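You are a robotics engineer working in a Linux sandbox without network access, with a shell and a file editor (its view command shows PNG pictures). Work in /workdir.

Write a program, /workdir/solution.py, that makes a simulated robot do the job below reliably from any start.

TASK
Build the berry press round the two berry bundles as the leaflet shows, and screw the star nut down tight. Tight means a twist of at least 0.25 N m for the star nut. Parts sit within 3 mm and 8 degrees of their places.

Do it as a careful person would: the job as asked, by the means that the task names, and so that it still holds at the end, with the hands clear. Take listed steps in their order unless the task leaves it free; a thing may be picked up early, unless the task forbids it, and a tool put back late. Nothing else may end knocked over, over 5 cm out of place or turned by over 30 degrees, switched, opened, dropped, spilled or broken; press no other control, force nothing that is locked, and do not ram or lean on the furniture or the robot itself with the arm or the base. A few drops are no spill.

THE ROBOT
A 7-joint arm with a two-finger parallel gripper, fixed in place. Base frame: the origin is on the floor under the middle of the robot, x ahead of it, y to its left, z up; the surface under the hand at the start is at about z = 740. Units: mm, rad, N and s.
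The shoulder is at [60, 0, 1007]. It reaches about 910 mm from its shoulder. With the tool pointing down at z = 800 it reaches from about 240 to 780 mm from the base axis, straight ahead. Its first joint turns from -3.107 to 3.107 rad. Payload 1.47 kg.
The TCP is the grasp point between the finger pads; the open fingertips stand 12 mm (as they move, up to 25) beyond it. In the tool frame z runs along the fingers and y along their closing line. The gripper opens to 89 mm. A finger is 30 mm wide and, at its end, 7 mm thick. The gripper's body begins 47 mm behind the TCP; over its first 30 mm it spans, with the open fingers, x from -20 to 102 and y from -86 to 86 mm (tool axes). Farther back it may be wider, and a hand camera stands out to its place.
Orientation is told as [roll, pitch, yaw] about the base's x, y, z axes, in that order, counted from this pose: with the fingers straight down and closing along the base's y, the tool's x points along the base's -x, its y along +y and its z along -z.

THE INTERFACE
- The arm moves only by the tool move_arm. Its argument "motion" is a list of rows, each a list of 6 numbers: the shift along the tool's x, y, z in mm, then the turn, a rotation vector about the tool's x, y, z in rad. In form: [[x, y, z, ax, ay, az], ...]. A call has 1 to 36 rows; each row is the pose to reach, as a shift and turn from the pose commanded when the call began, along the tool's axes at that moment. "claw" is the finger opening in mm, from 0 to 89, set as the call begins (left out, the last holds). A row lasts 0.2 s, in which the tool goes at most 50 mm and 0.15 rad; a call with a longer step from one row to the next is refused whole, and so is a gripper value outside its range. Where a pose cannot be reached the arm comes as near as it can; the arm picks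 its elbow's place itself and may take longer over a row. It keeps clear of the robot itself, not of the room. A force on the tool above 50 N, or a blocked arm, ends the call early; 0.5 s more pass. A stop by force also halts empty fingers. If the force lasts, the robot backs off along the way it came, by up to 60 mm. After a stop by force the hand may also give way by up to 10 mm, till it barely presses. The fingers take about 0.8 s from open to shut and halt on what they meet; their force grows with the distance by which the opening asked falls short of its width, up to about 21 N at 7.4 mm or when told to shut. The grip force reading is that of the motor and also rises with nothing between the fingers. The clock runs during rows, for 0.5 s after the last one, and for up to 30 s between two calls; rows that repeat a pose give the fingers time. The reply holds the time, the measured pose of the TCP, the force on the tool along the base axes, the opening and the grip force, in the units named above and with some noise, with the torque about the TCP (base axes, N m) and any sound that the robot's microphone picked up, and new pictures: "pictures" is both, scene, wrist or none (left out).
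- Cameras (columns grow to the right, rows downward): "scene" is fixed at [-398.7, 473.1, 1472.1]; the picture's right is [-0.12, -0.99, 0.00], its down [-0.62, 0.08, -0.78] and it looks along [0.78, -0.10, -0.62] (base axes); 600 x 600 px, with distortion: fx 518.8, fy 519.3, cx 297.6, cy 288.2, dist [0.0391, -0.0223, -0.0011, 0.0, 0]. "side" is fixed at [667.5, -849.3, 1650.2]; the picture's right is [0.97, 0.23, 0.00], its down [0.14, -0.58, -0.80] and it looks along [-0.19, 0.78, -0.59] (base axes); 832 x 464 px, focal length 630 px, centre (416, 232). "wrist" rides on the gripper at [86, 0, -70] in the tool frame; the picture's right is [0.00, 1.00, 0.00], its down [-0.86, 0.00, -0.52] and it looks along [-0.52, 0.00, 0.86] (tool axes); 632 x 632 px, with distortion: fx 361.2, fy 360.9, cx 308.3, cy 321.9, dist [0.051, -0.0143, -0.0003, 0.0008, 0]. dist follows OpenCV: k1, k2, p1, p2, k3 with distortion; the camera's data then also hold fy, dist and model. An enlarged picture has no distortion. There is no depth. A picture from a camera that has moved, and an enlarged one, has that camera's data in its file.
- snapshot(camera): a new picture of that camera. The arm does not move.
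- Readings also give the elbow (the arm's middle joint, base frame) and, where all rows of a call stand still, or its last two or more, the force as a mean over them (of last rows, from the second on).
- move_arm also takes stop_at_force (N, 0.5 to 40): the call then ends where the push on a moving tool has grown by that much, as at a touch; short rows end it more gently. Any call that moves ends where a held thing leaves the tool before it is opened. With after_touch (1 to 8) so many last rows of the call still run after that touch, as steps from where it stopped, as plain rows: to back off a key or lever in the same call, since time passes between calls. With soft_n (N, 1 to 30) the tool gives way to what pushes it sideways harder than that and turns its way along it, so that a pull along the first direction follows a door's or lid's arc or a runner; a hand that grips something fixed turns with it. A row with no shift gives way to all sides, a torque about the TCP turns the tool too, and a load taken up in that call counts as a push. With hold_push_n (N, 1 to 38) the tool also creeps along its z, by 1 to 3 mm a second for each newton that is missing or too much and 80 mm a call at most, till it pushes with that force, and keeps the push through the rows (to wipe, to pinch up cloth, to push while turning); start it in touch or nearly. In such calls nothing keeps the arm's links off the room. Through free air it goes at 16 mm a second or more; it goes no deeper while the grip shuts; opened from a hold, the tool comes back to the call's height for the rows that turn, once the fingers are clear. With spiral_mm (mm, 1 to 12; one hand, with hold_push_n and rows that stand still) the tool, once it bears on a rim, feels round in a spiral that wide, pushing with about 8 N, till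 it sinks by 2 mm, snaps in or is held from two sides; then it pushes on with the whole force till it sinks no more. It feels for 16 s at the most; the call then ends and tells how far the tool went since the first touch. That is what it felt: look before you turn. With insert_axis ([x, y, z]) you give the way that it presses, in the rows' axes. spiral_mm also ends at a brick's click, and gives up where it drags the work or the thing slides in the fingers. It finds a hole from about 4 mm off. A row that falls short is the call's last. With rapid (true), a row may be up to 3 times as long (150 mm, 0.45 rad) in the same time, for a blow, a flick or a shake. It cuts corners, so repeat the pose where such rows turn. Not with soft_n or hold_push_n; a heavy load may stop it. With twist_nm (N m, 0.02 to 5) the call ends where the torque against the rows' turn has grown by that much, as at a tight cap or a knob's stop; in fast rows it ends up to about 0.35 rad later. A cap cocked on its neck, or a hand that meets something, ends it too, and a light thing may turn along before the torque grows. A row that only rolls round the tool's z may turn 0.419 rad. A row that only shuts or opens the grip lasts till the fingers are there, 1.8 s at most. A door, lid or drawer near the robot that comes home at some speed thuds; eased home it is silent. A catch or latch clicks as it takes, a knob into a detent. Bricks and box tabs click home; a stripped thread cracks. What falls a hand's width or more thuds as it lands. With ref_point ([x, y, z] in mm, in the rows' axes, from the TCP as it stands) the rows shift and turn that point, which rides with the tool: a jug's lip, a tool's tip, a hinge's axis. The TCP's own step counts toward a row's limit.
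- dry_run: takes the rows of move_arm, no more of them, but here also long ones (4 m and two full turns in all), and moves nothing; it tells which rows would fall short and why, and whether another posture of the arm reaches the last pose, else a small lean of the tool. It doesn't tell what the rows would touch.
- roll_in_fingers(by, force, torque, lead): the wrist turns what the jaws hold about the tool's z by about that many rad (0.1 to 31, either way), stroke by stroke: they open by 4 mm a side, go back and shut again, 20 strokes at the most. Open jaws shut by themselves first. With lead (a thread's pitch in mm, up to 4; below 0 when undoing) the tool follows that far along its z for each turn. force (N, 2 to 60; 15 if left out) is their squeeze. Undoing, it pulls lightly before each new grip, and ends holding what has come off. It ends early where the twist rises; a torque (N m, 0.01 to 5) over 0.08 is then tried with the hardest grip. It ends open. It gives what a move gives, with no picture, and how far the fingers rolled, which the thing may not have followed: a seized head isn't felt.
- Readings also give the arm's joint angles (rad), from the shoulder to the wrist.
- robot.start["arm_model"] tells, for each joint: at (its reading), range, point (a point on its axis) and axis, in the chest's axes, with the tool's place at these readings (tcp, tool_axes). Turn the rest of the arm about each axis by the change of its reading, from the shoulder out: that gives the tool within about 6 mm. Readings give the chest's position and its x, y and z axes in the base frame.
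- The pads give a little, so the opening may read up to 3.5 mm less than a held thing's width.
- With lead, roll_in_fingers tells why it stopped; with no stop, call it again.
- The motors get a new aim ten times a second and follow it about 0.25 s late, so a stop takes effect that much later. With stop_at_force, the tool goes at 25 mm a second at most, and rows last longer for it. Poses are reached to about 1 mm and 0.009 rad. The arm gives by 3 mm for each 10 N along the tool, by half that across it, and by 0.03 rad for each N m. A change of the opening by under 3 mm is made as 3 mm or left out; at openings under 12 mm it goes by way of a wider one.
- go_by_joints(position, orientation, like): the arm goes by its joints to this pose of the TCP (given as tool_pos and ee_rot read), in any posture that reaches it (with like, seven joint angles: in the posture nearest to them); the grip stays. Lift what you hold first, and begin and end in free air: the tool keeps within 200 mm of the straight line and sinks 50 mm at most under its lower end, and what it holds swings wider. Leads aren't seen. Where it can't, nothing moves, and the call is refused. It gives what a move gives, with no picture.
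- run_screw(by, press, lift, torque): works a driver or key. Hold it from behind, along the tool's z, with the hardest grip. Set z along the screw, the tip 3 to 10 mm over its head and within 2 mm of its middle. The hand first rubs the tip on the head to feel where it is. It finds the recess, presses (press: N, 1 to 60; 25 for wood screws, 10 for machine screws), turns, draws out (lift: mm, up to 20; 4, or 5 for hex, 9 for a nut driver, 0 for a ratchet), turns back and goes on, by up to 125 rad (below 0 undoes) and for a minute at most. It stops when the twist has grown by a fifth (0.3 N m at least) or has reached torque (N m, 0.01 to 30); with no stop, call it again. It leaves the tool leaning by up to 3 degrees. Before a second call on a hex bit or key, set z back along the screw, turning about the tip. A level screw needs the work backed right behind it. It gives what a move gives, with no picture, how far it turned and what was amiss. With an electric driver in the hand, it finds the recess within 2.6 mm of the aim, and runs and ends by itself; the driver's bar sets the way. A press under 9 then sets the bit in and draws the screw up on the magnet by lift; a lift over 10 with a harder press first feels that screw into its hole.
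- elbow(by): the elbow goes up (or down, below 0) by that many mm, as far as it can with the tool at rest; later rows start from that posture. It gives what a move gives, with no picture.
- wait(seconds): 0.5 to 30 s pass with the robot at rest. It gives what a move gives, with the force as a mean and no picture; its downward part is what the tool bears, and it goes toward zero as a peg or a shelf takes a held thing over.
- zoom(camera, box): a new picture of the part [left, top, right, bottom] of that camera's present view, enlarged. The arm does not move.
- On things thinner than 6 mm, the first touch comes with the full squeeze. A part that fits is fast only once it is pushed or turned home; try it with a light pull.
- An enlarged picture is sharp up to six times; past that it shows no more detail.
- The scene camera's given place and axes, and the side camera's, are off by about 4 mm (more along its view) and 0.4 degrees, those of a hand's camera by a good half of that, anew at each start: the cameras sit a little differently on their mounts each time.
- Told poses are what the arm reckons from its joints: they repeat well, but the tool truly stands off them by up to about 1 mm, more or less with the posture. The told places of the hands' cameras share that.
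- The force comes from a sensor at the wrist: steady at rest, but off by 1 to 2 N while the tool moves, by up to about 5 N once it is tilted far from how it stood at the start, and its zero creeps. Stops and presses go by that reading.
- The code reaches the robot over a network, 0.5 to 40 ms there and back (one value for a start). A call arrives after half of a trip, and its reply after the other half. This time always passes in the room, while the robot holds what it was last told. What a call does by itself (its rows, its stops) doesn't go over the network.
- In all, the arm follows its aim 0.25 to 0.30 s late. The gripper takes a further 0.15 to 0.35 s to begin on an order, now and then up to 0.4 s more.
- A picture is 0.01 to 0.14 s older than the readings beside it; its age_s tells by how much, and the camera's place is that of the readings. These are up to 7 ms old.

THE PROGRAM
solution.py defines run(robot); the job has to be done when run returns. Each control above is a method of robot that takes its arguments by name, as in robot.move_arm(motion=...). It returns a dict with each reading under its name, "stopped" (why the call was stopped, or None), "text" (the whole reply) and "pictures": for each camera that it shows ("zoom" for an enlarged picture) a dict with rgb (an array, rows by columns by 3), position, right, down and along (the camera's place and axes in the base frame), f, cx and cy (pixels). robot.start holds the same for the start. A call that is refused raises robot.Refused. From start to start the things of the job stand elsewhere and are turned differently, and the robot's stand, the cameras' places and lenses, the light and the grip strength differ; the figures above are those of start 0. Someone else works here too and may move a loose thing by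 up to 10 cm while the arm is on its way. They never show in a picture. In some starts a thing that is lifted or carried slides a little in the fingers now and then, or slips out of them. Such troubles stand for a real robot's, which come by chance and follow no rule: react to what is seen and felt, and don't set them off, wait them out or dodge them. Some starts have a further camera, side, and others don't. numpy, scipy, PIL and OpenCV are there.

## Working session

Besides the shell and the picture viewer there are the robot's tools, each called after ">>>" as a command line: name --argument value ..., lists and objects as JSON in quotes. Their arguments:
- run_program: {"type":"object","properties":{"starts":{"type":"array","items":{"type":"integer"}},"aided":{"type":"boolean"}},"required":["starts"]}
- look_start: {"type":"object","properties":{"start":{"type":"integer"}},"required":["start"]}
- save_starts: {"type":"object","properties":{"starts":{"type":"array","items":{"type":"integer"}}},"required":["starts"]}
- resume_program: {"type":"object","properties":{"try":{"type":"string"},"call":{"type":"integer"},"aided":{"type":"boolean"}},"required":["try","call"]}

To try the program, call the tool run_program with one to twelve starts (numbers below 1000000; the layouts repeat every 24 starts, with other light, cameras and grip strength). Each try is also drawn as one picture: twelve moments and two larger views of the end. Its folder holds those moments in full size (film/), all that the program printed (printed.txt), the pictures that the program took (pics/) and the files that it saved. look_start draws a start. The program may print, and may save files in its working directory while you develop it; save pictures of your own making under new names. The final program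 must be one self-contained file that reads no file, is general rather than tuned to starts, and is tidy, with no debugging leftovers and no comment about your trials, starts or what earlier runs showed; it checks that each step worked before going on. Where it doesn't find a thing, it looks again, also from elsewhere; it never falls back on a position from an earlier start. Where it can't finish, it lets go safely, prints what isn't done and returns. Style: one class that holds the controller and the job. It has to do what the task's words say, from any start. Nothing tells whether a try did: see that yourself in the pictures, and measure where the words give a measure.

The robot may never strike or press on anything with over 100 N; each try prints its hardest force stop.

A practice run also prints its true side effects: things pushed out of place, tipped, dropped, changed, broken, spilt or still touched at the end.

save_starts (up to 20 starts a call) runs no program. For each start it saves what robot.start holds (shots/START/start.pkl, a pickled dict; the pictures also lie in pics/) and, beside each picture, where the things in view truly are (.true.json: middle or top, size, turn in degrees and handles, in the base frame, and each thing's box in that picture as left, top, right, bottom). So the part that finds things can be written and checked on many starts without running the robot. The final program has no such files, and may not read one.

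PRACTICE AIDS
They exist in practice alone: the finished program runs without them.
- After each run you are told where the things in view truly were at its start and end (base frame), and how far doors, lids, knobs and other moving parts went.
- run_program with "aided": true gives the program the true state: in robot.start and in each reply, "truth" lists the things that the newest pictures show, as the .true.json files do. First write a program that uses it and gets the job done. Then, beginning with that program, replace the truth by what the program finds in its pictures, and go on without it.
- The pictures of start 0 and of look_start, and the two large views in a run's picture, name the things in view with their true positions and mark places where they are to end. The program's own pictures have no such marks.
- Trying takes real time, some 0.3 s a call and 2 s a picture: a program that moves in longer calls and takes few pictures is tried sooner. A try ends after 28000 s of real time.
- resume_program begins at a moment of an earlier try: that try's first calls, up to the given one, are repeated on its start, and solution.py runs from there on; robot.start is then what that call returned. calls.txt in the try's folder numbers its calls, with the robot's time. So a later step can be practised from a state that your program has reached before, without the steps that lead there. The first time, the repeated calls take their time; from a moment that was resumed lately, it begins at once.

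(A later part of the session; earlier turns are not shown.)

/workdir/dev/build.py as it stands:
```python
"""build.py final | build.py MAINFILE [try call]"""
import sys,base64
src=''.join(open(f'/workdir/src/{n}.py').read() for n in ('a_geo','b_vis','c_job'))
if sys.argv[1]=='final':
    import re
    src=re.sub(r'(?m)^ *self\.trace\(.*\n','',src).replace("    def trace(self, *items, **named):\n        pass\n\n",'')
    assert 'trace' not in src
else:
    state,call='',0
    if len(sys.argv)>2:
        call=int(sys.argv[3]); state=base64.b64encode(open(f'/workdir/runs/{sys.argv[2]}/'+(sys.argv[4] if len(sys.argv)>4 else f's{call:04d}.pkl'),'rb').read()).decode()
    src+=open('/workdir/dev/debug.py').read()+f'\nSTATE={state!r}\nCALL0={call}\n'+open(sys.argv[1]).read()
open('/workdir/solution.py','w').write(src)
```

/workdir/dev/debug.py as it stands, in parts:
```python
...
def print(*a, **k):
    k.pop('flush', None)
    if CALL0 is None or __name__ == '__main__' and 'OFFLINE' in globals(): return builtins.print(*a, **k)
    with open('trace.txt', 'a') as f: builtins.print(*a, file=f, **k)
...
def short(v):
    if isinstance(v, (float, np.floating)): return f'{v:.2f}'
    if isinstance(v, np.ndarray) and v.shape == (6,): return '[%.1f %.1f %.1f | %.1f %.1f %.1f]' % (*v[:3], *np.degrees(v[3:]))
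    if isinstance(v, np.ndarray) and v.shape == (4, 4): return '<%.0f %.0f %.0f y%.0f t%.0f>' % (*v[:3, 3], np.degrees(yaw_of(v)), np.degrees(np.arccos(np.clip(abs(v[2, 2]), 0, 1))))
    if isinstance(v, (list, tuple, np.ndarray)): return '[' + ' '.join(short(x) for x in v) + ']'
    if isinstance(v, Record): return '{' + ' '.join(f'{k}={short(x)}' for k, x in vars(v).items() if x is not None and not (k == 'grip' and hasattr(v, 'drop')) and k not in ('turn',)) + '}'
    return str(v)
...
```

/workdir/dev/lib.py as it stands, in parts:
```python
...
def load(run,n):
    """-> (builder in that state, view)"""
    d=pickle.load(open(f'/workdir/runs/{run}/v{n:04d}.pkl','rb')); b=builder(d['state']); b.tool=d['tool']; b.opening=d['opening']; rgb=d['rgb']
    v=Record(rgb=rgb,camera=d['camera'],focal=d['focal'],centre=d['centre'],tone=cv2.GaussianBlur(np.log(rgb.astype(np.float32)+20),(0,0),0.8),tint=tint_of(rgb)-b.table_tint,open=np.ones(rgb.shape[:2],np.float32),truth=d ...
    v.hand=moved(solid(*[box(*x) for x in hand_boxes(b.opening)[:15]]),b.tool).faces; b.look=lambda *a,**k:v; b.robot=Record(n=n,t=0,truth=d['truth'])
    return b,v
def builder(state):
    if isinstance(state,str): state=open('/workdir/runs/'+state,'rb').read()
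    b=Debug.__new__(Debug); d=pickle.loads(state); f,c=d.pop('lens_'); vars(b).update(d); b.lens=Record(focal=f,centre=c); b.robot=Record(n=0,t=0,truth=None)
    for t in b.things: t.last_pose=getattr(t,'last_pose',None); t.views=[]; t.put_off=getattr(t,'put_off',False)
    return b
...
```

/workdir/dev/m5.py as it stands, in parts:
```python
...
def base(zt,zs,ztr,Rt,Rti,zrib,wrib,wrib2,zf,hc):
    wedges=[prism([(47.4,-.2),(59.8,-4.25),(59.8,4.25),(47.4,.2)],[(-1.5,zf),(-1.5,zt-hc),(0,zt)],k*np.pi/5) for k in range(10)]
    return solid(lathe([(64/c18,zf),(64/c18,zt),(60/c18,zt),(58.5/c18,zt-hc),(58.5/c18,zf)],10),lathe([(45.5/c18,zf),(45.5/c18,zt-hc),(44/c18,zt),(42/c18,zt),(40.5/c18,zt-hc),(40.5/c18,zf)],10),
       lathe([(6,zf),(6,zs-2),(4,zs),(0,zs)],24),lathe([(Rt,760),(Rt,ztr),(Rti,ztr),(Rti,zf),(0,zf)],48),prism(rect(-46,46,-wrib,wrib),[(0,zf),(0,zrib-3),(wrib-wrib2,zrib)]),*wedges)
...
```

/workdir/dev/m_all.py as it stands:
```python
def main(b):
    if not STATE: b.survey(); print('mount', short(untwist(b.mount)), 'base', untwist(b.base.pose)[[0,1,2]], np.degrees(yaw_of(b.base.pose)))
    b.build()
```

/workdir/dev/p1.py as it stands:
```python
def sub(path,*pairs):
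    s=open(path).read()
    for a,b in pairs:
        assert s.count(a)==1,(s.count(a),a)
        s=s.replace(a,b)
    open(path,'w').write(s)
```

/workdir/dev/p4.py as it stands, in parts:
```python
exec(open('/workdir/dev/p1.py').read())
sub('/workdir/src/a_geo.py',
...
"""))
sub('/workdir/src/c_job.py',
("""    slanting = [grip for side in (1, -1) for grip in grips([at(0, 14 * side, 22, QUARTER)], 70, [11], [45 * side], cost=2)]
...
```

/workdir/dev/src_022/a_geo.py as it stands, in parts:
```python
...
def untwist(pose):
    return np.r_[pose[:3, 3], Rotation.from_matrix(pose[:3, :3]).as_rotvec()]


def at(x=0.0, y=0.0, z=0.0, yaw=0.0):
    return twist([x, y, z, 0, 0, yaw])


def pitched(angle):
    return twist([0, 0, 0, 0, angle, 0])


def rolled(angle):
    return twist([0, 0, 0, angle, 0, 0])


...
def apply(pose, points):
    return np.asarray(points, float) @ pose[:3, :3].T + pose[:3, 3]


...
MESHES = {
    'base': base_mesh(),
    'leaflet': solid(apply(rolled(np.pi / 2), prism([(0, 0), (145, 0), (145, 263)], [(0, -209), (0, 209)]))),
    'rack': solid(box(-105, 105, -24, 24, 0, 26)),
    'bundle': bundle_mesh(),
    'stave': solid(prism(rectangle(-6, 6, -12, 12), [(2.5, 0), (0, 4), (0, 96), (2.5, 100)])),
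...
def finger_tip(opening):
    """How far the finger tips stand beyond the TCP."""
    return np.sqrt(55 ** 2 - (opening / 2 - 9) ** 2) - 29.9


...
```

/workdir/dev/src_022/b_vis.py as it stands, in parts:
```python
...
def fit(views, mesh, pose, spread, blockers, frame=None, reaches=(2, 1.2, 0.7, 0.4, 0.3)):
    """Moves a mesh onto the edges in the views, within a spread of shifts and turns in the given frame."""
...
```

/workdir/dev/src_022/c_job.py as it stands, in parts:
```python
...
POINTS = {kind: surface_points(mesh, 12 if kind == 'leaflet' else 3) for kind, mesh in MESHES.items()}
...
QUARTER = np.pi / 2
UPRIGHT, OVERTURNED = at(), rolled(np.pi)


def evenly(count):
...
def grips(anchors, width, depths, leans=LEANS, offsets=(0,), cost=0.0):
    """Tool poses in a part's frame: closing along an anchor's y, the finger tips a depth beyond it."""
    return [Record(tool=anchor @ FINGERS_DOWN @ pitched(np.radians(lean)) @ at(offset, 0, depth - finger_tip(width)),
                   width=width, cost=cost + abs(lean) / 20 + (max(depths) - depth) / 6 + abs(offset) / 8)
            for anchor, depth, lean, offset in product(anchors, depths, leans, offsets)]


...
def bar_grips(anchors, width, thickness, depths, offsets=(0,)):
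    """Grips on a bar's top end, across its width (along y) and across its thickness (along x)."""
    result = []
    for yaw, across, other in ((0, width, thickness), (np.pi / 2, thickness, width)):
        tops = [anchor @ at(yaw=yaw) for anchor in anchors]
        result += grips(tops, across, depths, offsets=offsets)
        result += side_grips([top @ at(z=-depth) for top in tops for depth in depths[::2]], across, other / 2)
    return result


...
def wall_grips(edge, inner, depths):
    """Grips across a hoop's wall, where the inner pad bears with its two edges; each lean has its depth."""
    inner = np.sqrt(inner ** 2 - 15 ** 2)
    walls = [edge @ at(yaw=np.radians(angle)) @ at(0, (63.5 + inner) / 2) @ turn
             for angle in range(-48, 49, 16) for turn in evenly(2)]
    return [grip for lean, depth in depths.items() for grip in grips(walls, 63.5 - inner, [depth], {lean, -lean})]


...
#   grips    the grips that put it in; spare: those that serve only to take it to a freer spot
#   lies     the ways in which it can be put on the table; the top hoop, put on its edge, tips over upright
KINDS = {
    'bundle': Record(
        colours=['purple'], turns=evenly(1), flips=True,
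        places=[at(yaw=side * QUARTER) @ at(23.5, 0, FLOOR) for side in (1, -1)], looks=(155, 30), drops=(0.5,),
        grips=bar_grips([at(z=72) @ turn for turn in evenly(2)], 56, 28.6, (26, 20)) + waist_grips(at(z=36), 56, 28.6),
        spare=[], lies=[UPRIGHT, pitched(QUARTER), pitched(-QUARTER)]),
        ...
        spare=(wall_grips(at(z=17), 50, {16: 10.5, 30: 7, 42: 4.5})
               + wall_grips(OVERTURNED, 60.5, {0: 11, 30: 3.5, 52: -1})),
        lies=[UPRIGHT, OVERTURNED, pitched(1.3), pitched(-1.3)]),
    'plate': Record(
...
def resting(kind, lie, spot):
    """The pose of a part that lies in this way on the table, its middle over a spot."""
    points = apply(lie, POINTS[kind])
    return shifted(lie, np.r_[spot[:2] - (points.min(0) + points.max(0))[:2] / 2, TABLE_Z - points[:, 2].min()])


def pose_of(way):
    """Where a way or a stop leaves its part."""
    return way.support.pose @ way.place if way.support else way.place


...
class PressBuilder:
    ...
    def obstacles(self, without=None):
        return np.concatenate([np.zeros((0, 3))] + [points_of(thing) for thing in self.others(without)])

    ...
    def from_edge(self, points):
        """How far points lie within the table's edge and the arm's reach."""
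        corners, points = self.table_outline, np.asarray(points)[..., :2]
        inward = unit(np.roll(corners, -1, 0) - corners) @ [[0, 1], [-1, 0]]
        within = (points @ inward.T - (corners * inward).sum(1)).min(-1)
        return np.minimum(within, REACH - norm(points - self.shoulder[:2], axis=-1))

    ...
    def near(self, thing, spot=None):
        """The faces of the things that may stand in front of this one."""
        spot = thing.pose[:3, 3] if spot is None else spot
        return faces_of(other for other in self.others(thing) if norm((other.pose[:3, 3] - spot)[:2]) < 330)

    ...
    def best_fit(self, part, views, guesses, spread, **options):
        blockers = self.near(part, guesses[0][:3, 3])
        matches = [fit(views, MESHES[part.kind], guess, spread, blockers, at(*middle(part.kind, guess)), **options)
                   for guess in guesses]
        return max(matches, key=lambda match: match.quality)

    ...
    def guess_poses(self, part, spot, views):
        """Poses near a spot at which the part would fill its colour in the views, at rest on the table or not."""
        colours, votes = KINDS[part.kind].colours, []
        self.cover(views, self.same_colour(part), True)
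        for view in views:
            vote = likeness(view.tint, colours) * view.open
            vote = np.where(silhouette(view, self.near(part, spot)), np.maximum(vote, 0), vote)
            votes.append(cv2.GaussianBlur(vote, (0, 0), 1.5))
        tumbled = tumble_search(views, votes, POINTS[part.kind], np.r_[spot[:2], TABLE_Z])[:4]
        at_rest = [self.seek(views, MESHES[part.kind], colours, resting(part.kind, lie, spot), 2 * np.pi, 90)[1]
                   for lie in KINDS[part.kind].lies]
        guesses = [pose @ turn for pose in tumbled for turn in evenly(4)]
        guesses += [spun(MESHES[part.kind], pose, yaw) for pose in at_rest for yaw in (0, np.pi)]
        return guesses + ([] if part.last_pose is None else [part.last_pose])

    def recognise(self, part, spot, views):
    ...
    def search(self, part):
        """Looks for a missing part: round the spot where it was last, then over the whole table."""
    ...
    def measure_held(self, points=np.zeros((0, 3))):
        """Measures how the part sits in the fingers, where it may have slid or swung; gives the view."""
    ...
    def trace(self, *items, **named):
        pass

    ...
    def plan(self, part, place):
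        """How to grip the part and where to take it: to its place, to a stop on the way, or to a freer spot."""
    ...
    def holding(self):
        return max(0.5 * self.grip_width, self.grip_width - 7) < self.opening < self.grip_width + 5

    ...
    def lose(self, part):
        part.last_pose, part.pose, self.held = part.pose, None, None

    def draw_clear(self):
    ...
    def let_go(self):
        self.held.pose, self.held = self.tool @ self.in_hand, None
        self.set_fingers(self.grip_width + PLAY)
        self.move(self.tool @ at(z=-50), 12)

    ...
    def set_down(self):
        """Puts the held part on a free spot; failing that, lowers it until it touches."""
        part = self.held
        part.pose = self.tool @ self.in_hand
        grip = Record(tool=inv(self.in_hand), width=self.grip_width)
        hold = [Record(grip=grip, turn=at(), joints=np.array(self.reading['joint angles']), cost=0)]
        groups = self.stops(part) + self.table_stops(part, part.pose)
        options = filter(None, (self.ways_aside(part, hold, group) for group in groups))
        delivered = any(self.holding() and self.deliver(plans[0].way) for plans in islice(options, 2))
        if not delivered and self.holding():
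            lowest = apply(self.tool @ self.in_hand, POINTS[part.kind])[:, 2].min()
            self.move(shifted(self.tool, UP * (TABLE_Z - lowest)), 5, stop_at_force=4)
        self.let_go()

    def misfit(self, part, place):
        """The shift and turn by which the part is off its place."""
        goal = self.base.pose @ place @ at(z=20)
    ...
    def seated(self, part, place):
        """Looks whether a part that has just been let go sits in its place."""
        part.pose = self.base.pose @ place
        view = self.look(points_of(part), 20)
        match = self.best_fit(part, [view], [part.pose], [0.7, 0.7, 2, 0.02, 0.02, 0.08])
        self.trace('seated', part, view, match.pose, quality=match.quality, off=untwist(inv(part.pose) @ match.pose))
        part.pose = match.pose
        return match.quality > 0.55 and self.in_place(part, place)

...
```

View /workdir/dev/t.png

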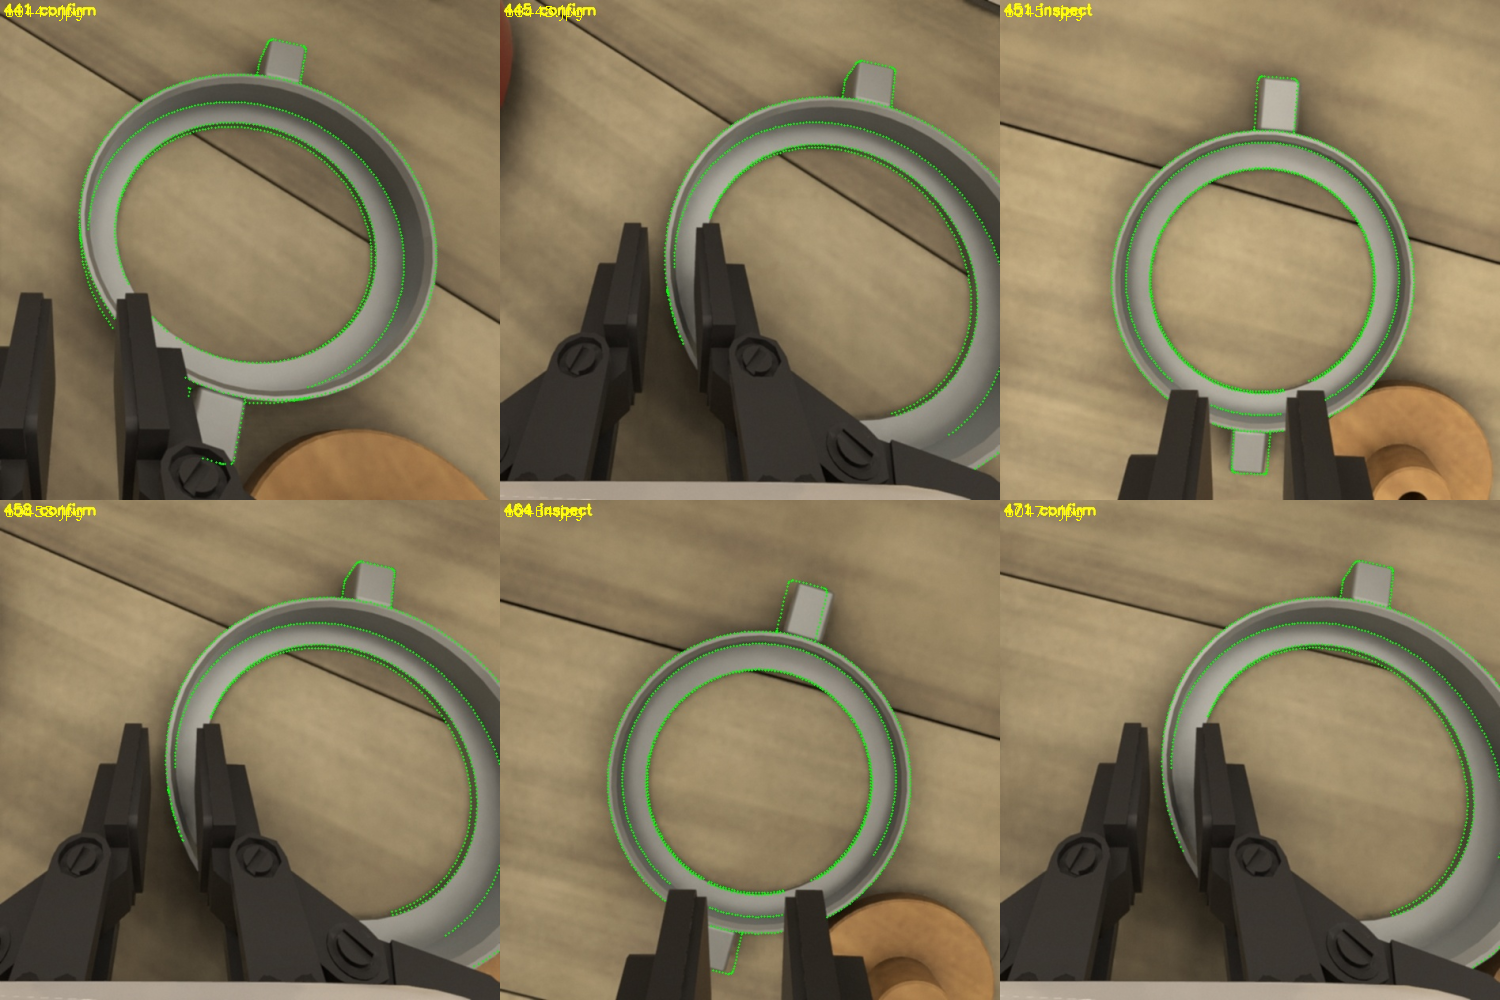

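```bash
cd /workdir; cat > /tmp/e.py <<'E'
exec(open('/workdir/dev/p1.py').read())
sub('/workdir/src/c_job.py',
('''    return [grip for lean, depth in depths.items() for grip in grips(walls, 63.5 - inner, [depth], {lean, -lean})]
''','''    result = []
    for lean in {*depths, *(-lean for lean in depths)}:
        # A leaning pad meets the wall with its lower corner, which lies behind its tip.
        behind = 13 * np.sin(np.radians(lean)) * np.tan(np.radians(abs(lean)))
        result += grips([wall @ at(-behind) for wall in walls], 63.5 - inner, [depths[abs(lean)]], [lean])
    return result
'''),
('''        return max(0.5 * self.grip_width, self.grip_width - 7) < self.opening''','''        return max(1.5, self.grip_width - 7) < self.opening'''),
('''        match = self.best_fit(part, [view], [part.pose], [0.7, 0.7, 2, 0.02, 0.02, 0.08])
''','''        yaws = np.linspace(-0.3, 0.3, 7) if part.kind in ON_SPINDLE else [0]
        match = self.best_fit(part, [view], [part.pose @ at(yaw=yaw) for yaw in yaws], [0.7, 0.7, 2, 0.02, 0.02, 0.08])
'''),
('''        return guesses + ([] if part.last_pose is None else [part.last_pose])
''','''        guesses += [self.base.pose @ KINDS[part.kind].places[0]] if part.kind in ON_SPINDLE else []
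        return guesses + ([] if part.last_pose is None else [part.last_pose])
'''),
('''            part.pose = self.tool @ self.in_hand
            self.lose(part)
        return None
''','''            self.let_go()
            self.lose(part)
        return None
'''),
('''        part.last_pose, part.pose, self.held = part.pose, None, None
''','''        part.last_pose, part.pose = part.pose, None
'''),
('''UPRIGHT, OVERTURNED = at(), rolled(np.pi)
''','''UPRIGHT, OVERTURNED = at(), rolled(np.pi)
ON_SPINDLE = ('black hoop', 'top hoop', 'plate', 'block', 'nut')
'''))
E
python /tmp/e.py; grep -n "lose(" src/c_job.py; awk 'length>120' src/*.py | cut -c1-80; cat dev/k44.py; ls runs/022_start126/s*.pkl runs/022_start128/s*.pkl | tail -22
```

```text
937:    def lose(self, part):
1138:            self.lose(part)
1171:            self.lose(part)
        self.trace('held', part, view, match.pose, quality=match.quality, slid=u
        self.trace('base', support, view, match.pose, quality=match.quality, off
                self.trace('lowered', self.held, left=(self.tool - above(way.dro
            self.trace('rolled', None, by=reply['fingers rolled'], z=self.tool[2
        self.trace('plan', part, plan=plan and [plan.way.grip.tool, plan.way.gri
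exec(open('/workdir/dev/lib.py').read())
def end(run):
    b=builder(f'{run}/s_end.pkl'); b.reading={'joint angles':np.zeros(7)}; return b
for run,kind in (('021_start115','block'),('021_start120','black hoop'),('021_start116','top hoop')):
    b=end(run); part=[t for t in b.things if t.kind==kind][0]; place=KINDS[kind].places[0]; t=time.time()
    print(run,short(part.pose),short(b.misfit(part,place)),b.in_place(part,place),b.in_place(part,place,8,QUARTER))
    if kind=='top hoop': print([(short(part.pose@p.turn@p.grip.tool),round(p.cost,1)) for p in b.picks(part,part.pose,lug_grips())][:5]); continue
    pk=b.picks(part,part.pose,pinch_grips(kind)); print(len(pk),[(short(part.pose@p.turn@p.grip.tool),p.grip.width,round(p.cost,1)) for p in pk[:6]],time.time()-t)
    p=b.plan(part,place); print(p and (short(p.way.place),short(p.way.place@p.way.grip.tool),p.way.grip.width),time.time()-t)
runs/022_start126/s0268.pkl
runs/022_start126/s0292.pkl
runs/022_start126/s0317.pkl
runs/022_start126/s0343.pkl
runs/022_start126/s0403.pkl
runs/022_start126/s_end.pkl
runs/022_start128/s0021.pkl
runs/022_start128/s0077.pkl
runs/022_start128/s0104.pkl
runs/022_start128/s0131.pkl
runs/022_start128/s0157.pkl
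runs/022_start128/s0182.pkl
runs/022_start128/s0207.pkl
runs/022_start128/s0233.pkl
runs/022_start128/s0260.pkl
runs/022_start128/s0285.pkl
runs/022_start128/s0310.pkl
runs/022_start128/s0336.pkl
runs/022_start128/s0435.pkl
runs/022_start128/s0466.pkl
runs/022_start128/s0525.pkl
runs/022_start128/s_end.pkl
```

```bash
cd /workdir; python dev/build.py dev/m_all.py 022_start126 422 s0403.pkl; python -c "import ast;ast.parse(open('solution.py').read())"
```

```text
(no output)
```

>>> resume_program --try "022_start126" --call 422 --aided true

```text
start 126: the program ran to its end; ended at 1710 s after 321 calls; force stops 0; side effects: none; picture: runs/023_start126/film.png
truly, at the start (base frame, mm): berry bundle middle [495.0, 646.0, 776.0], turned -18.0 degrees; berry bundle middle [256.0, 610.0, 776.0], turned -73.0 degrees; oak stave middle [207.0, 521.0, 798.0], turned -63.0 degrees; oak stave middle [227.0, 482.0, 798.0], turned -63.0 degrees; oak stave middle [248.0, 443.0, 798.0], turned -63.0 degrees; oak stave middle [268.0, 404.0, 798.0], turned -63.0 degrees; oak stave middle [288.0, 365.0, 798.0], turned -63.0 degrees; oak stave middle [610.0, 0.0, 798.0], turned -50.0 degrees; oak stave middle [638.0, -34.0, 798.0], turned -50.0 degrees; oak stave middle [666.0, -67.0, 798.0], turned -50.0 degrees; oak stave middle [694.0, -101.0, 798.0], turned -50.0 degrees; oak stave middle [722.0, -135.0, 798.0], turned -50.0 degrees; black hoop middle [476.0, 454.0, 747.0], turned -55.0 degrees; rimmed top hoop middle [688.0, 192.0, 748.0], turned -138.0 degrees; pressing plate middle [762.0, 51.0, 760.0], turned -73.0 degrees; pressing block middle [390.0, 234.0, 751.0], turned -172.0 degrees
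truly, at the end (base frame, mm): 
FAILED RuntimeError('the top hoop does not go into its place')
```

```bash
cd /workdir; ls runs | tail -3; cut -c1-210 runs/023_start126/trace.txt | head -70
```

```text
022_start134
022_start135
023_start126
== #422 top hoop cpu 3
#425 t806 inspect top hoop quality=0.06 share=-0.68 <701 183 740 y39 t0>
#438 t827 found top hoop quality=0.82 share=0.95 <753 171 757 y66 t1>
#438 t827 plan top hoop plan=[<10 -61 -16 y16 t52> 4.89 None 0.00 4.23]
#442 t865 confirm top hoop quality=0.80 mean=0.81
#446 t870 confirm top hoop quality=0.93 mean=0.84
#447 t871 gripped top hoop width=4.89 opening=3.60 force=21.90
#459 t916 held top hoop quality=0.92 slid=[-0.1 0.4 -0.4 | -0.8 -0.3 -2.9] | err [-0.52 0.90 -0.26] yaw 0 tilt 74/73
#461 t920 lowered top hoop left=[-0.05 0.06 0.57] force=[3.70 1.20 1.00]
#470 t943 inspect top hoop quality=0.06 share=-0.73 <404 492 821 y142 t75> | err [12.54 117.62 75.40] yaw 11 tilt 180/75
#482 t958 found top hoop quality=0.86 share=0.93 <385 381 757 y-49 t0> | err [-0.46 1.61 0.53] yaw -0 tilt 180/180
#482 t958 plan top hoop plan=[<-45 -41 -14 y132 t0> 4.89 None 0.00 0.24]
#485 t991 confirm top hoop quality=0.67 mean=0.81 | err [-0.49 1.54 0.46] yaw -0 tilt 180/180
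#489 t996 confirm top hoop quality=0.90 mean=0.83 | err [-0.57 1.40 0.43] yaw -0 tilt 180/180
#490 t998 gripped top hoop width=4.89 opening=4.90 force=22.60
#497 t1023 held top hoop quality=0.88 slid=[-0.7 -1.0 0.2 | -3.0 0.6 1.2] | err [-0.81 0.60 -0.38] yaw -0 tilt 177/177
#501 t1028 held top hoop quality=0.96 slid=[-0.1 0.3 -0.6 | -0.2 0.0 0.0] | err [-1.17 0.82 -0.22] yaw -0 tilt 177/177
#502 t1032 lowered top hoop left=[-0.19 0.25 0.43] force=[0.30 0.20 -1.90]
#507 t1039 inspect top hoop quality=0.86 share=0.93 <391 589 758 y-31 t3> | err [-0.78 0.73 1.80] yaw -0 tilt 180/177
#507 t1039 plan top hoop plan=[<45 -41 -14 y-132 t0> 4.89 None 0.00 0.10]
#510 t1072 confirm top hoop quality=0.92 mean=0.91 | err [-1.12 1.18 0.66] yaw -0 tilt 180/180
#514 t1077 confirm top hoop quality=0.92 mean=0.91 | err [-1.16 1.16 0.77] yaw 0 tilt 180/180
#515 t1078 gripped top hoop width=4.89 opening=4.30 force=23.10
#519 t1084 held top hoop quality=0.93 slid=[0.2 0.3 1.0 | -2.1 -0.8 0.2] | err [-0.91 0.37 0.20] yaw -0 tilt 178/178
#521 t1088 lowered top hoop left=[-0.06 0.56 0.33] force=[0.10 0.20 -1.70]
#526 t1094 inspect top hoop quality=0.89 share=0.94 <391 590 757 y-31 t0> | err [-0.61 0.65 0.83] yaw -1 tilt 180/180
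#526 t1094 plan top hoop plan=[<45 -41 -14 y-132 t0> 4.89 None 0.00 0.07]
#529 t1130 confirm top hoop quality=0.91 mean=0.89 | err [-0.73 0.43 0.44] yaw 0 tilt 180/180
#533 t1134 confirm top hoop quality=0.93 mean=0.91 | err [-0.74 0.41 0.36] yaw 0 tilt 180/180
#534 t1136 gripped top hoop width=4.89 opening=4.90 force=22.80
#538 t1140 held top hoop quality=0.97 slid=[-0.3 0.2 -0.3 | -2.6 -0.4 -0.1] | err [-1.39 0.36 0.03] yaw -1 tilt 178/178
#540 t1145 lowered top hoop left=[0.62 0.81 0.24] force=[0.10 0.30 -1.70]
#545 t1151 inspect top hoop quality=0.90 share=0.93 <392 591 757 y150 t0> | err [-0.86 0.25 0.79] yaw -1 tilt 180/180
#545 t1151 plan top hoop plan=[<45 -41 -14 y-132 t0> 4.89 None 0.00 0.07]
#548 t1185 confirm top hoop quality=0.91 mean=0.89 | err [-0.93 0.26 0.70] yaw -0 tilt 180/180
#552 t1190 confirm top hoop quality=0.89 mean=0.89 | err [-0.89 0.27 0.74] yaw -0 tilt 180/180
#553 t1191 gripped top hoop width=4.89 opening=4.30 force=22.80
#557 t1198 held top hoop quality=0.94 slid=[-0.4 0.0 0.0 | -2.3 -0.5 -0.0] | err [-1.25 0.26 0.58] yaw -1 tilt 178/178
#559 t1202 lowered top hoop left=[0.34 -0.06 0.50] force=[0.40 0.10 -1.90]
#564 t1207 inspect top hoop quality=0.90 share=0.93 <391 590 757 y-31 t0> | err [-0.61 0.81 -0.06] yaw -1 tilt 180/180
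#564 t1207 plan top hoop plan=[<45 -41 -14 y-132 t0> 4.89 None 0.00 0.07]
#567 t1244 confirm top hoop quality=0.92 mean=0.90 | err [-0.70 0.61 -0.49] yaw -0 tilt 180/180
#571 t1249 confirm top hoop quality=0.92 mean=0.90 | err [-0.70 0.58 -0.52] yaw -0 tilt 180/180
#572 t1250 gripped top hoop width=4.89 opening=4.30 force=22.20
#576 t1255 held top hoop quality=0.97 slid=[0.2 0.5 -0.2 | -2.4 -0.3 0.1] | err [-0.61 0.03 0.61] yaw -0 tilt 178/178
#578 t1259 lowered top hoop left=[-0.16 0.37 0.05] force=[-0.10 0.30 -2.40]
#583 t1265 inspect top hoop quality=0.91 share=0.96 <391 590 757 y150 t0> | err [-0.55 1.05 -0.40] yaw 0 tilt 180/180
#583 t1265 plan top hoop plan=[<-45 -41 -14 y-48 t0> 4.89 None 0.00 0.09]
#586 t1301 confirm top hoop quality=0.91 mean=0.90 | err [-0.50 1.19 0.09] yaw 0 tilt 180/180
#590 t1306 confirm top hoop quality=0.95 mean=0.93 | err [-0.54 1.16 -0.02] yaw 0 tilt 180/180
#591 t1307 gripped top hoop width=4.89 opening=4.90 force=22.90
#595 t1312 held top hoop quality=0.97 slid=[-0.3 -0.4 0.0 | 2.0 -0.4 0.4] | err [-0.36 0.81 0.97] yaw 0 tilt 178/178
#597 t1317 lowered top hoop left=[0.10 -0.24 0.36] force=[0.30 0.30 -0.90]
#602 t1322 inspect top hoop quality=0.91 share=0.95 <391 590 757 y149 t0> | err [-0.61 1.14 -0.24] yaw -1 tilt 180/180
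#602 t1322 plan top hoop plan=[<-45 -41 -14 y-48 t0> 4.89 None 0.00 0.08]
#605 t1357 confirm top hoop quality=0.93 mean=0.91 | err [-0.64 1.02 -0.23] yaw -0 tilt 180/180
#609 t1361 confirm top hoop quality=0.91 mean=0.91 | err [-0.65 0.99 -0.13] yaw -0 tilt 180/180
#610 t1363 gripped top hoop width=4.89 opening=4.30 force=22.50
#614 t1368 held top hoop quality=0.96 slid=[0.2 0.3 -0.2 | 2.3 -0.8 0.1] | err [-1.28 0.30 0.07] yaw -0 tilt 178/178
#618 t1372 held top hoop quality=0.97 slid=[0.1 -0.0 -0.0 | 0.1 0.0 0.1] | err [-0.93 0.82 0.40] yaw -0 tilt 178/178
#619 t1375 lowered top hoop left=[0.49 -0.37 0.10] force=[0.00 0.30 -2.30]
#624 t1381 inspect top hoop quality=0.83 share=0.94 <392 589 757 y-30 t2> | err [-0.65 0.55 0.92] yaw -0 tilt 180/178
#624 t1381 plan top hoop plan=[<45 -41 -14 y-132 t0> 4.89 None 0.00 0.09]
#627 t1416 confirm top hoop quality=0.93 mean=0.90 | err [-0.68 0.73 0.67] yaw 0 tilt 180/180
#631 t1420 confirm top hoop quality=0.91 mean=0.90 | err [-0.70 0.71 0.79] yaw 0 tilt 180/180
#632 t1422 gripped top hoop width=4.89 opening=4.30 force=23.20
#636 t1427 held top hoop quality=0.93 slid=[0.1 0.1 0.4 | -2.6 -0.6 0.1] | err [-0.70 0.90 0.24] yaw 0 tilt 177/177
#640 t1430 held top hoop quality=0.93 slid=[-0.2 -0.1 0.2 | 0.0 -0.1 -0.0] | err [-0.34 0.43 0.38] yaw 0 tilt 177/177
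#642 t1435 lowered top hoop left=[-0.36 0.45 0.47] force=[0.10 0.20 -2.40]
#647 t1441 inspect top hoop quality=0.80 share=0.92 <390 590 758 y-31 t2> | err [-1.27 1.02 1.21] yaw -1 tilt 180/178
```

```bash
cd /workdir; cat > /tmp/e.py <<'E'
exec(open('/workdir/dev/p1.py').read())
sub('/workdir/src/c_job.py',
('''wall_grips(OVERTURNED, 60.5, {0: 11, 30: 3.5, 52: -1})),
        lies=[UPRIGHT, OVERTURNED, pitched(1.3), pitched(-1.3)]),''',
'''wall_grips(OVERTURNED, 60.5, {36: 2.2})),
        lies=[UPRIGHT, OVERTURNED, rolled(QUARTER) @ at(yaw=0.6), rolled(QUARTER) @ at(yaw=-0.6)]),'''),
('''can be put on the table; the top hoop, put on its edge, tips over upright
''','''can be put on the table
'''))
E
python /tmp/e.py; cat > dev/k46.py <<'E'
exec(open('/workdir/dev/lib.py').read())
rng=np.random.default_rng(int(sys.argv[1]))
runs=sorted(glob.glob('/workdir/runs/022*/trace.txt'))
import re
for f in runs[int(sys.argv[1])::2]:
    run=f.split('/')[-2]; m=re.search(r'== #(\d+) top hoop',open(f).read())
    b=builder(f'{run}/s{int(m.group(1)):04d}.pkl'); b.reading={'joint angles':np.zeros(7)}
    part=[t for t in b.things if t.kind=='top hoop'][0]; place=KINDS['top hoop'].places[0]
    tree=cKDTree(b.obstacles(part)[:,:2])
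    while True:
        spot=b.base.pose[:3,3]+np.r_[rng.normal(0,170,2),0]
        pose=resting('top hoop',at(yaw=rng.uniform(0,6.3))@OVERTURNED,spot)
        if b.from_edge(spot)>70 and tree.query(apply(pose,POINTS['top hoop'])[:,:2])[0].min()>3 and tree.query(spot[:2])[0]>60: break
    part.pose=pose; line=f'{run} {short(pose)} r={norm((spot-b.shoulder)[:2]):.0f}'
    for step in range(5):
        t=time.time(); p=b.plan(part,place)
        if p is None: line+=' -> None'; break
        tool=pose_of(p.way)@p.way.grip.tool
        line+=f'\n    pick {short(part.pose@p.turn@p.way.grip.tool)} w{p.way.grip.width:.0f} -> tool {short(tool)} part {short(pose_of(p.way))} z{pose_of(p.way)[2,2]:.0f} c{p.cost:.1f} {time.time()-t:.0f}s'
        if p.way.support is b.base: line+=' HOME'; break
        part.pose=pose_of(p.way)
    print(line,flush=True)
E
(timeout 560 python dev/k46.py 0 > /tmp/a0.txt 2>&1 &  timeout 560 python dev/k46.py 1 > /tmp/a1.txt 2>&1; wait); cat /tmp/a0.txt /tmp/a1.txt
```

```text
022_start124 <678 261 757 y-126 t0> r=671
    pick <676 200 775 y-174 t36> w5 -> tool <605 162 803 y130 t54> part <649 208 803 y-150 t90> z0 c3.0 44s
    pick <675 261 831 y-95 t63> w16 -> tool <701 211 773 y-88 t30> part <646 214 740 y-120 t0> z1 c9.3 2s
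    pick <701 216 772 y92 t0> w16 -> tool <458 429 880 y167 t0> part <446 374 848 y-45 t0> z1 c5.9 0s HOME
022_start126 <498 518 757 y-135 t0> r=678
    pick <487 457 775 y177 t36> w5 -> tool <382 524 803 y160 t54> part <397 586 803 y-120 t90> z0 c2.9 46s
    pick <389 637 843 y-78 t67> w16 -> tool <434 626 773 y-44 t30> part <391 590 740 y-60 t0> z1 c9.3 2s
    pick <365 541 772 y-28 t0> w16 -> tool <538 216 880 y-13 t0> part <551 270 848 y135 t0> z1 c5.9 1s HOME
022_start128 <634 103 757 y19 t0> r=583
    pick <613 45 775 y167 t36> w5 -> tool <638 93 786 y149 t57> part <680 138 803 y-150 t90> z0 c3.4 49s
    pick <706 191 831 y96 t52> w16 -> tool <672 89 772 y2 t42> part <676 144 740 y150 t0> z1 c9.7 2s
    pick <678 89 772 y2 t0> w16 -> tool <504 250 880 y-13 t0> part <516 304 848 y135 t0> z1 c5.8 1s HOME
022_start130 <723 164 757 y-180 t0> r=683
    pick <683 211 775 y-148 t36> w5 -> tool <341 510 786 y-59 t57> part <386 552 803 y60 t90> z0 c3.1 49s
    pick <439 578 831 y-175 t63> w16 -> tool <369 645 773 y178 t30> part <372 589 740 y30 t0> z1 c9.2 2s
    pick <323 615 772 y62 t0> w16 -> tool <564 323 880 y-13 t0> part <552 269 848 y-45 t0> z1 c5.8 0s HOME
022_start132 <475 464 757 y-86 t0> r=622
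    pick <513 415 775 y46 t36> w5 -> tool <438 499 803 y-20 t54> part <453 561 803 y-120 t90> z0 c3.9 41s
    pick <445 612 843 y-78 t67> w16 -> tool <280 646 773 y-104 t30> part <227 665 740 y-120 t0> z1 c9.1 1s
    pick <172 663 772 y92 t0> w16 -> tool <600 359 880 y-13 t0> part <587 305 848 y-45 t0> z1 c5.8 1s HOME
022_start134 <821 300 757 y-76 t0> r=818
    pick <766 329 775 y-124 t36> w5 -> tool <660 160 775 y-108 t36> part <720 148 757 y120 t0> z-1 c2.3 38s
    pick <660 158 775 y88 t36> w5 -> tool <682 97 786 y149 t57> part <724 142 803 y-150 t90> z0 c2.8 46s
    pick <750 195 831 y-95 t63> w16 -> tool <745 98 773 y-148 t30> part <720 148 740 y180 t0> z1 c9.2 2s
    pick <691 196 772 y32 t0> w16 -> tool <493 323 880 y-13 t0> part <480 268 848 y-45 t0> z1 c5.8 0s HOME
022_start125 <576 488 757 y-6 t0> r=710
    pick <522 459 775 y126 t36> w5 -> tool <414 502 803 y160 t54> part <429 565 803 y-120 t90> z0 c2.6 34s
    pick <372 533 801 y-43 t60> w16 -> tool <347 595 773 y-102 t30> part <403 588 740 y30 t0> z1 c9.1 1s
    pick <353 614 772 y62 t0> w16 -> tool <635 322 880 y-13 t0> part <623 268 848 y-45 t0> z1 c5.8 0s HOME
022_start127 <459 699 757 y-135 t0> r=805
    pick <448 639 775 y177 t36> w5 -> tool <331 554 803 y160 t54> part <346 616 803 y-120 t90> z0 c2.6 46s
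    pick <337 666 843 y-78 t67> w16 -> tool <392 601 773 y-104 t30> part <340 619 740 y-120 t0> z1 c9.3 1s
    pick <284 618 772 y92 t0> w16 -> tool <492 394 880 y-13 t0> part <480 339 848 y-45 t0> z1 c5.9 0s HOME
022_start129 <488 616 757 y-29 t0> r=750
    pick <549 623 775 y-77 t36> w5 -> tool <423 503 803 y160 t54> part <438 565 803 y-120 t90> z0 c3.1 43s
    pick <382 533 801 y-43 t60> w16 -> tool <376 575 773 y-102 t30> part <432 569 740 y30 t0> z1 c9.2 1s
    pick <383 595 772 y62 t0> w16 -> tool <565 323 880 y-13 t0> part <552 269 848 y-45 t0> z1 c5.8 0s HOME
022_start131 <365 496 757 y93 t0> r=583
    pick <332 444 775 y-39 t36> w5 -> tool <330 517 803 y-40 t54> part <376 562 803 y60 t90> z0 c2.9 35s
    pick <376 497 801 y163 t60> w16 -> tool <337 545 773 y132 t30> part <382 578 740 y180 t0> z1 c9.1 1s
    pick <412 531 772 y32 t0> w16 -> tool <610 144 880 y-13 t0> part <622 198 848 y135 t0> z1 c5.7 0s HOME
022_start133 <331 622 757 y48 t0> r=678
    pick <323 561 775 y180 t36> w5 -> tool <228 588 803 y160 t54> part <243 651 803 y-120 t90> z0 c2.8 35s
    pick <228 690 853 y107 t68> w16 -> tool <211 599 772 y-0 t42> part <217 654 740 y180 t0> z1 c9.6 1s
    pick <246 607 772 y32 t0> w16 -> tool <504 320 880 y-13 t0> part <517 374 848 y135 t0> z1 c5.8 0s HOME
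022_start135 <659 -334 757 y-9 t0> r=686
    pick <604 -360 775 y-57 t36> w5 -> tool <608 263 803 y-80 t54> part <670 282 803 y-180 t90> z0 c3.0 53s
    pick <696 314 853 y47 t68> w16 -> tool <618 268 772 y-60 t42> part <670 290 740 y120 t0> z1 c9.7 1s
    pick <643 241 772 y-28 t0> w16 -> tool <583 -79 880 y-58 t0> part <630 -50 848 y90 t0> z1 c5.8 0s HOME
```

```bash
cd /workdir; python dev/build.py dev/m_all.py 022_start126 422 s0403.pkl
```

```text
(no output)
```

>>> resume_program --try "022_start126" --call 422 --aided true

```text
start 126: the program ran to its end; ended at 1360 s after 180 calls; force stops 0; side effects: none; picture: runs/024_start126/film.png
truly, at the start (base frame, mm): berry bundle middle [495.0, 646.0, 776.0], turned -18.0 degrees; berry bundle middle [256.0, 610.0, 776.0], turned -73.0 degrees; oak stave middle [207.0, 521.0, 798.0], turned -63.0 degrees; oak stave middle [227.0, 482.0, 798.0], turned -63.0 degrees; oak stave middle [248.0, 443.0, 798.0], turned -63.0 degrees; oak stave middle [268.0, 404.0, 798.0], turned -63.0 degrees; oak stave middle [288.0, 365.0, 798.0], turned -63.0 degrees; oak stave middle [610.0, 0.0, 798.0], turned -50.0 degrees; oak stave middle [638.0, -34.0, 798.0], turned -50.0 degrees; oak stave middle [666.0, -67.0, 798.0], turned -50.0 degrees; oak stave middle [694.0, -101.0, 798.0], turned -50.0 degrees; oak stave middle [722.0, -135.0, 798.0], turned -50.0 degrees; black hoop middle [476.0, 454.0, 747.0], turned -55.0 degrees; rimmed top hoop middle [688.0, 192.0, 748.0], turned -138.0 degrees; pressing plate middle [762.0, 51.0, 760.0], turned -73.0 degrees; pressing block middle [390.0, 234.0, 751.0], turned -172.0 degrees
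truly, at the end (base frame, mm): berry bundle middle [568.0, 252.0, 798.0], turned -46.0 degrees; berry bundle middle [535.0, 285.0, 798.0], turned 134.0 degrees; oak stave middle [506.0, 245.0, 812.0], turned -153.0 degrees; oak stave middle [500.0, 276.0, 812.0], turned 172.0 degrees; oak stave middle [515.0, 305.0, 812.0], turned -45.0 degrees; oak stave middle [544.0, 320.0, 812.0], turned -81.0 degrees; oak stave middle [575.0, 314.0, 812.0], turned -117.0 degrees; oak stave middle [528.0, 222.0, 812.0], turned 62.0 degrees; oak stave middle [559.0, 217.0, 812.0], turned -82.0 degrees; oak stave middle [588.0, 232.0, 812.0], turned -45.0 degrees; oak stave middle [603.0, 261.0, 812.0], turned -9.0 degrees; oak stave middle [598.0, 293.0, 812.0], turned 28.0 degrees; black hoop middle [553.0, 269.0, 787.0], turned -46.0 degrees; rimmed top hoop middle [552.0, 269.0, 857.0], turned 134.0 degrees; pressing plate middle [552.0, 269.0, 854.0], turned -49.0 degrees; pressing block middle [553.0, 268.0, 885.0], turned 135.0 degrees
DONE
```

```bash
cd /workdir; d=$(ls -d runs/* | tail -1); echo $d; cut -c1-210 $d/trace.txt | head -60
```

```text
runs/024_start126
== #422 top hoop cpu 1
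#425 t806 inspect top hoop quality=0.07 share=-0.69 <701 187 740 y33 t0>
#438 t829 found top hoop quality=0.83 share=0.94 <753 171 757 y-114 t1>
#438 t829 plan top hoop plan=[<-39 -48 -18 y148 t36> 4.89 None 0.00 2.71]
#442 t863 confirm top hoop quality=0.94 mean=0.87
#446 t868 confirm top hoop quality=0.96 mean=0.88
#447 t870 gripped top hoop width=4.89 opening=3.60 force=22.30
#460 t919 held top hoop quality=0.97 slid=[0.7 0.5 -0.1 | 2.5 -3.1 0.2] | err [-1.22 0.51 0.52] yaw -0 tilt 92/92
#462 t923 lowered top hoop left=[0.52 0.28 -0.06] force=[-2.60 2.00 -4.70]
#468 t931 inspect top hoop quality=0.83 share=0.84 <379 584 804 y59 t90> | err [-1.47 0.84 -0.46] yaw 0 tilt 90/90
#468 t931 plan top hoop plan=[<45 33 33 y-48 t30> 15.80 None 0.00 9.13]
#478 t964 confirm top hoop quality=0.82 mean=0.81 | err [-1.06 1.25 -0.28] yaw 0 tilt 90/90
#482 t969 confirm top hoop quality=0.80 mean=0.79 | err [-1.01 1.21 -0.28] yaw 0 tilt 90/90
#483 t970 gripped top hoop width=15.80 opening=15.10 force=24.30
#494 t1010 held top hoop quality=0.83 slid=[0.0 0.9 0.2 | 0.2 0.3 0.1] | err [-0.87 0.25 -0.34] yaw -8 tilt 0/0
#496 t1015 lowered top hoop left=[-0.00 -0.46 0.14] force=[-1.00 0.60 -3.10]
#501 t1021 inspect top hoop quality=0.78 share=0.95 <392 591 741 y-172 t0> | err [-0.34 0.84 1.18] yaw -1 tilt 0/0
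#501 t1021 plan top hoop plan=[<-29 47 32 y-148 t0> 15.80 base 8.10 5.83]
#504 t1024 confirm top hoop quality=0.88 mean=0.79 | err [-0.54 0.47 0.53] yaw -1 tilt 0/0
#508 t1029 confirm top hoop quality=0.93 mean=0.83 | err [-0.57 0.31 0.69] yaw -0 tilt 0/0
#509 t1030 gripped top hoop width=15.80 opening=15.10 force=23.90
#516 t1053 held top hoop quality=0.94 slid=[0.2 0.2 -0.2 | -0.1 0.5 -0.2] | err [-1.10 0.82 0.01] yaw -0 tilt 0/0
#516 t1053 base base quality=0.71 off=[0.5 1.1 0.9 | 0.1 -0.1 -0.1]
#520 t1058 held top hoop quality=0.95 slid=[-0.0 -0.2 -0.6 | -0.1 -0.1 0.1] | err [-0.84 0.63 0.26] yaw 0 tilt 0/0
#520 t1058 base base quality=0.70 off=[-0.4 0.1 0.1 | 0.0 -0.1 -0.4]
#522 t1063 lowered top hoop left=[0.44 0.19 -0.01] force=[0.40 0.60 -2.20]
#526 t1066 seated top hoop quality=0.94 off=[-0.2 0.8 0.1 | 0.1 0.1 -0.4] | err [-0.34 1.41 -0.25] yaw 0 tilt 0/0
== #526 plate cpu 85
#529 t1071 inspect plate quality=0.98 share=0.96 <762 53 740 y-8 t0> | err [0.48 1.88 0.07] yaw 65 tilt 0/0
#529 t1071 plan plate plan=[<0 0 45 y180 t0> 34 base 0.50 0.14]
#533 t1087 confirm plate quality=0.89 mean=0.93 | err [0.38 1.83 0.53] yaw -26 tilt 0/0
#537 t1091 confirm plate quality=0.83 mean=0.90 | err [0.28 1.81 0.53] yaw -26 tilt 0/0
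#538 t1093 gripped plate width=34 opening=34.00 force=24.00
#543 t1099 held plate quality=0.89 slid=[-0.4 0.9 0.4 | -0.0 -0.2 -0.1] | err [-0.43 0.81 0.43] yaw -26 tilt 0/0
#543 t1099 base base quality=0.60 off=[0.2 -0.0 -0.1 | -0.0 -0.0 0.6]
#545 t1109 lowered plate left=[0.36 0.38 -0.18] force=[0.00 0.00 0.10]
#549 t1113 seated plate quality=0.93 off=[-0.3 0.6 0.0 | 0.2 0.0 -11.8] | err [-0.31 1.12 0.20] yaw -38 tilt 0/0
== #549 block cpu 100
#554 t1119 inspect block quality=0.96 share=0.77 <389 235 740 y7 t0> | err [-0.69 1.09 -0.03] yaw -1 tilt 0/0
#554 t1119 plan block plan=[<0 0 30 y180 t0> 28 base 0.50 0.53]
#558 t1126 confirm block quality=0.96 mean=0.96 | err [-0.65 0.99 0.47] yaw -1 tilt 0/1
#562 t1131 confirm block quality=0.96 mean=0.96 | err [-0.65 1.01 0.30] yaw -1 tilt 0/1
#563 t1132 gripped block width=28 opening=28.10 force=23.60
#568 t1138 held block quality=0.96 slid=[1.3 -1.1 -0.3 | -0.1 0.4 -0.1] | err [-1.04 1.07 -0.17] yaw -0 tilt 1/0
#568 t1138 base base quality=0.66 off=[0.1 0.3 -0.4 | 0.0 -0.0 -0.2]
#570 t1144 lowered block left=[0.51 -0.37 0.68] force=[-0.10 0.40 0.30]
#574 t1148 seated block quality=0.96 off=[0.5 0.3 0.7 | 0.1 0.2 0.1] | err [-1.18 1.49 0.90] yaw -0 tilt 0/0
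== #574 nut cpu 107
#577 t1152 inspect nut quality=0.95 share=0.80 <321 296 740 y11 t0>
#577 t1152 plan nut plan=[<0 0 31 y180 t0> 43 base 0.00 0.75]
#581 t1157 confirm nut quality=0.96 mean=0.95
#585 t1161 confirm nut quality=0.96 mean=0.96
#586 t1163 gripped nut width=43 opening=43.20 force=23.90
#591 t1170 held nut quality=0.94 slid=[0.1 -0.2 -0.2 | -0.2 0.2 -0.0]
#591 t1170 base base quality=0.62 off=[-0.0 0.2 0.1 | 0.0 -0.0 -0.0]
#593 t1175 lowered nut left=[0.45 -0.32 0.58] force=[-2.90 -0.60 -1.00]
  #594 STOP move_arm stopped in row 6: the force on the tool changed by as much as was asked; the commanded pose now lies on the row's line, as far along as the tool got [-3.1, -1.2, 0.1]
#595 t1184 turned nut h=165.12 angle=4.95 moment=[0.06 0.41 -0.02]
  #596 STOP move_arm stopped in row 13: the force on the tool changed by as much as was asked; the commanded pose now lies on the row's line, as far along as the tool got [-1.1, 0.0, -1.5]
#596 t1188 pulled nut rise=0.00 force=[-1.10 0.00 -1.50]
```

```bash
cd /workdir; cat > dev/k47.py <<'E'
exec(open('/workdir/dev/lib.py').read())
import re
for f in sorted(sum((glob.glob(f'/workdir/runs/{p}*/trace.txt') for p in sys.argv[1:]),[])):
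    run=f.split('/')[-2]
    for l in open(f):
        m=re.match(r'#(\d+) t\d+ held (top hoop) quality.*yaw (-?\d+) tilt',l)
        if not m: continue
        try: b,v=load(run,int(m.group(1)))
        except Exception as e: continue
        part=b.held; b.trace=lambda *a,**k:None
        b.measure_held(); home=part.pose
        pads=b.tool@at(z=finger_tip(b.opening)-10); bl=b.near(part); spread=[2,1,2,.05,.06,.02]
        out=[]
        for yaw in (0,0.1,-0.1,0.2,-0.2,0.3,-0.3):
            mt=fit([v],MESHES['top hoop'],home@at(yaw=yaw),spread,bl,pads)
            out.append((round(float(mt.quality),3),round(float(np.degrees(untwist(inv(home)@mt.pose)[5])),1)))
        best=max(out)
        if abs(best[1])>2 or abs(int(m.group(3)))>2: print(run,m.group(1),'truth',m.group(3),'best',best,'first',out[0],flush=True)
        else: print('.',end='',flush=True)
E
(timeout 550 python dev/k47.py 024 017 021 > /tmp/a0.txt 2>&1 & timeout 550 python dev/k47.py 022 020 019 > /tmp/a1.txt 2>&1; wait); cat /tmp/a0.txt; echo; cat /tmp/a1.txt
```

```text
.................................021_start116 506 truth -4 best (0.936, 0.0) first (0.936, 0.0)
021_start116 554 truth -21 best (0.942, 0.0) first (0.942, 0.0)
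021_start116 558 truth -21 best (0.947, 0.0) first (0.947, 0.0)
..021_start118 461 truth 0 best (0.966, 10.7) first (0.963, 0.0)
.021_start119 498 truth 1 best (0.623, 17.5) first (0.617, -0.9)
.021_start121 503 truth 32 best (0.943, -0.0) first (0.943, -0.0)
021_start121 507 truth 32 best (0.956, 0.0) first (0.956, 0.0)
.......024_start126 494 truth -8 best (0.93, 8.9) first (0.849, -0.9)
..
..019_start101 601 truth -0 best (0.964, 17.0) first (0.957, 0.8)
....019_start103 559 truth -38 best (0.943, 0.0) first (0.943, 0.0)
019_start103 563 truth -38 best (0.944, -0.0) first (0.944, -0.0)
............022_start125 431 truth 2 best (0.54, -6.1) first (0.539, -0.4)
....022_start126 544 truth -0 best (0.932, 11.7) first (0.926, 0.0)
022_start126 563 truth -1 best (0.956, -5.8) first (0.944, -0.1)
022_start126 582 truth 0 best (0.953, -11.5) first (0.942, -0.1)
..022_start126 639 truth -1 best (0.959, 11.4) first (0.952, -0.1)
.022_start127 409 truth 0 best (0.968, 5.7) first (0.966, -0.0)
................022_start135 484 truth 2 best (0.685, 11.5) first (0.685, 0.2)
..
```

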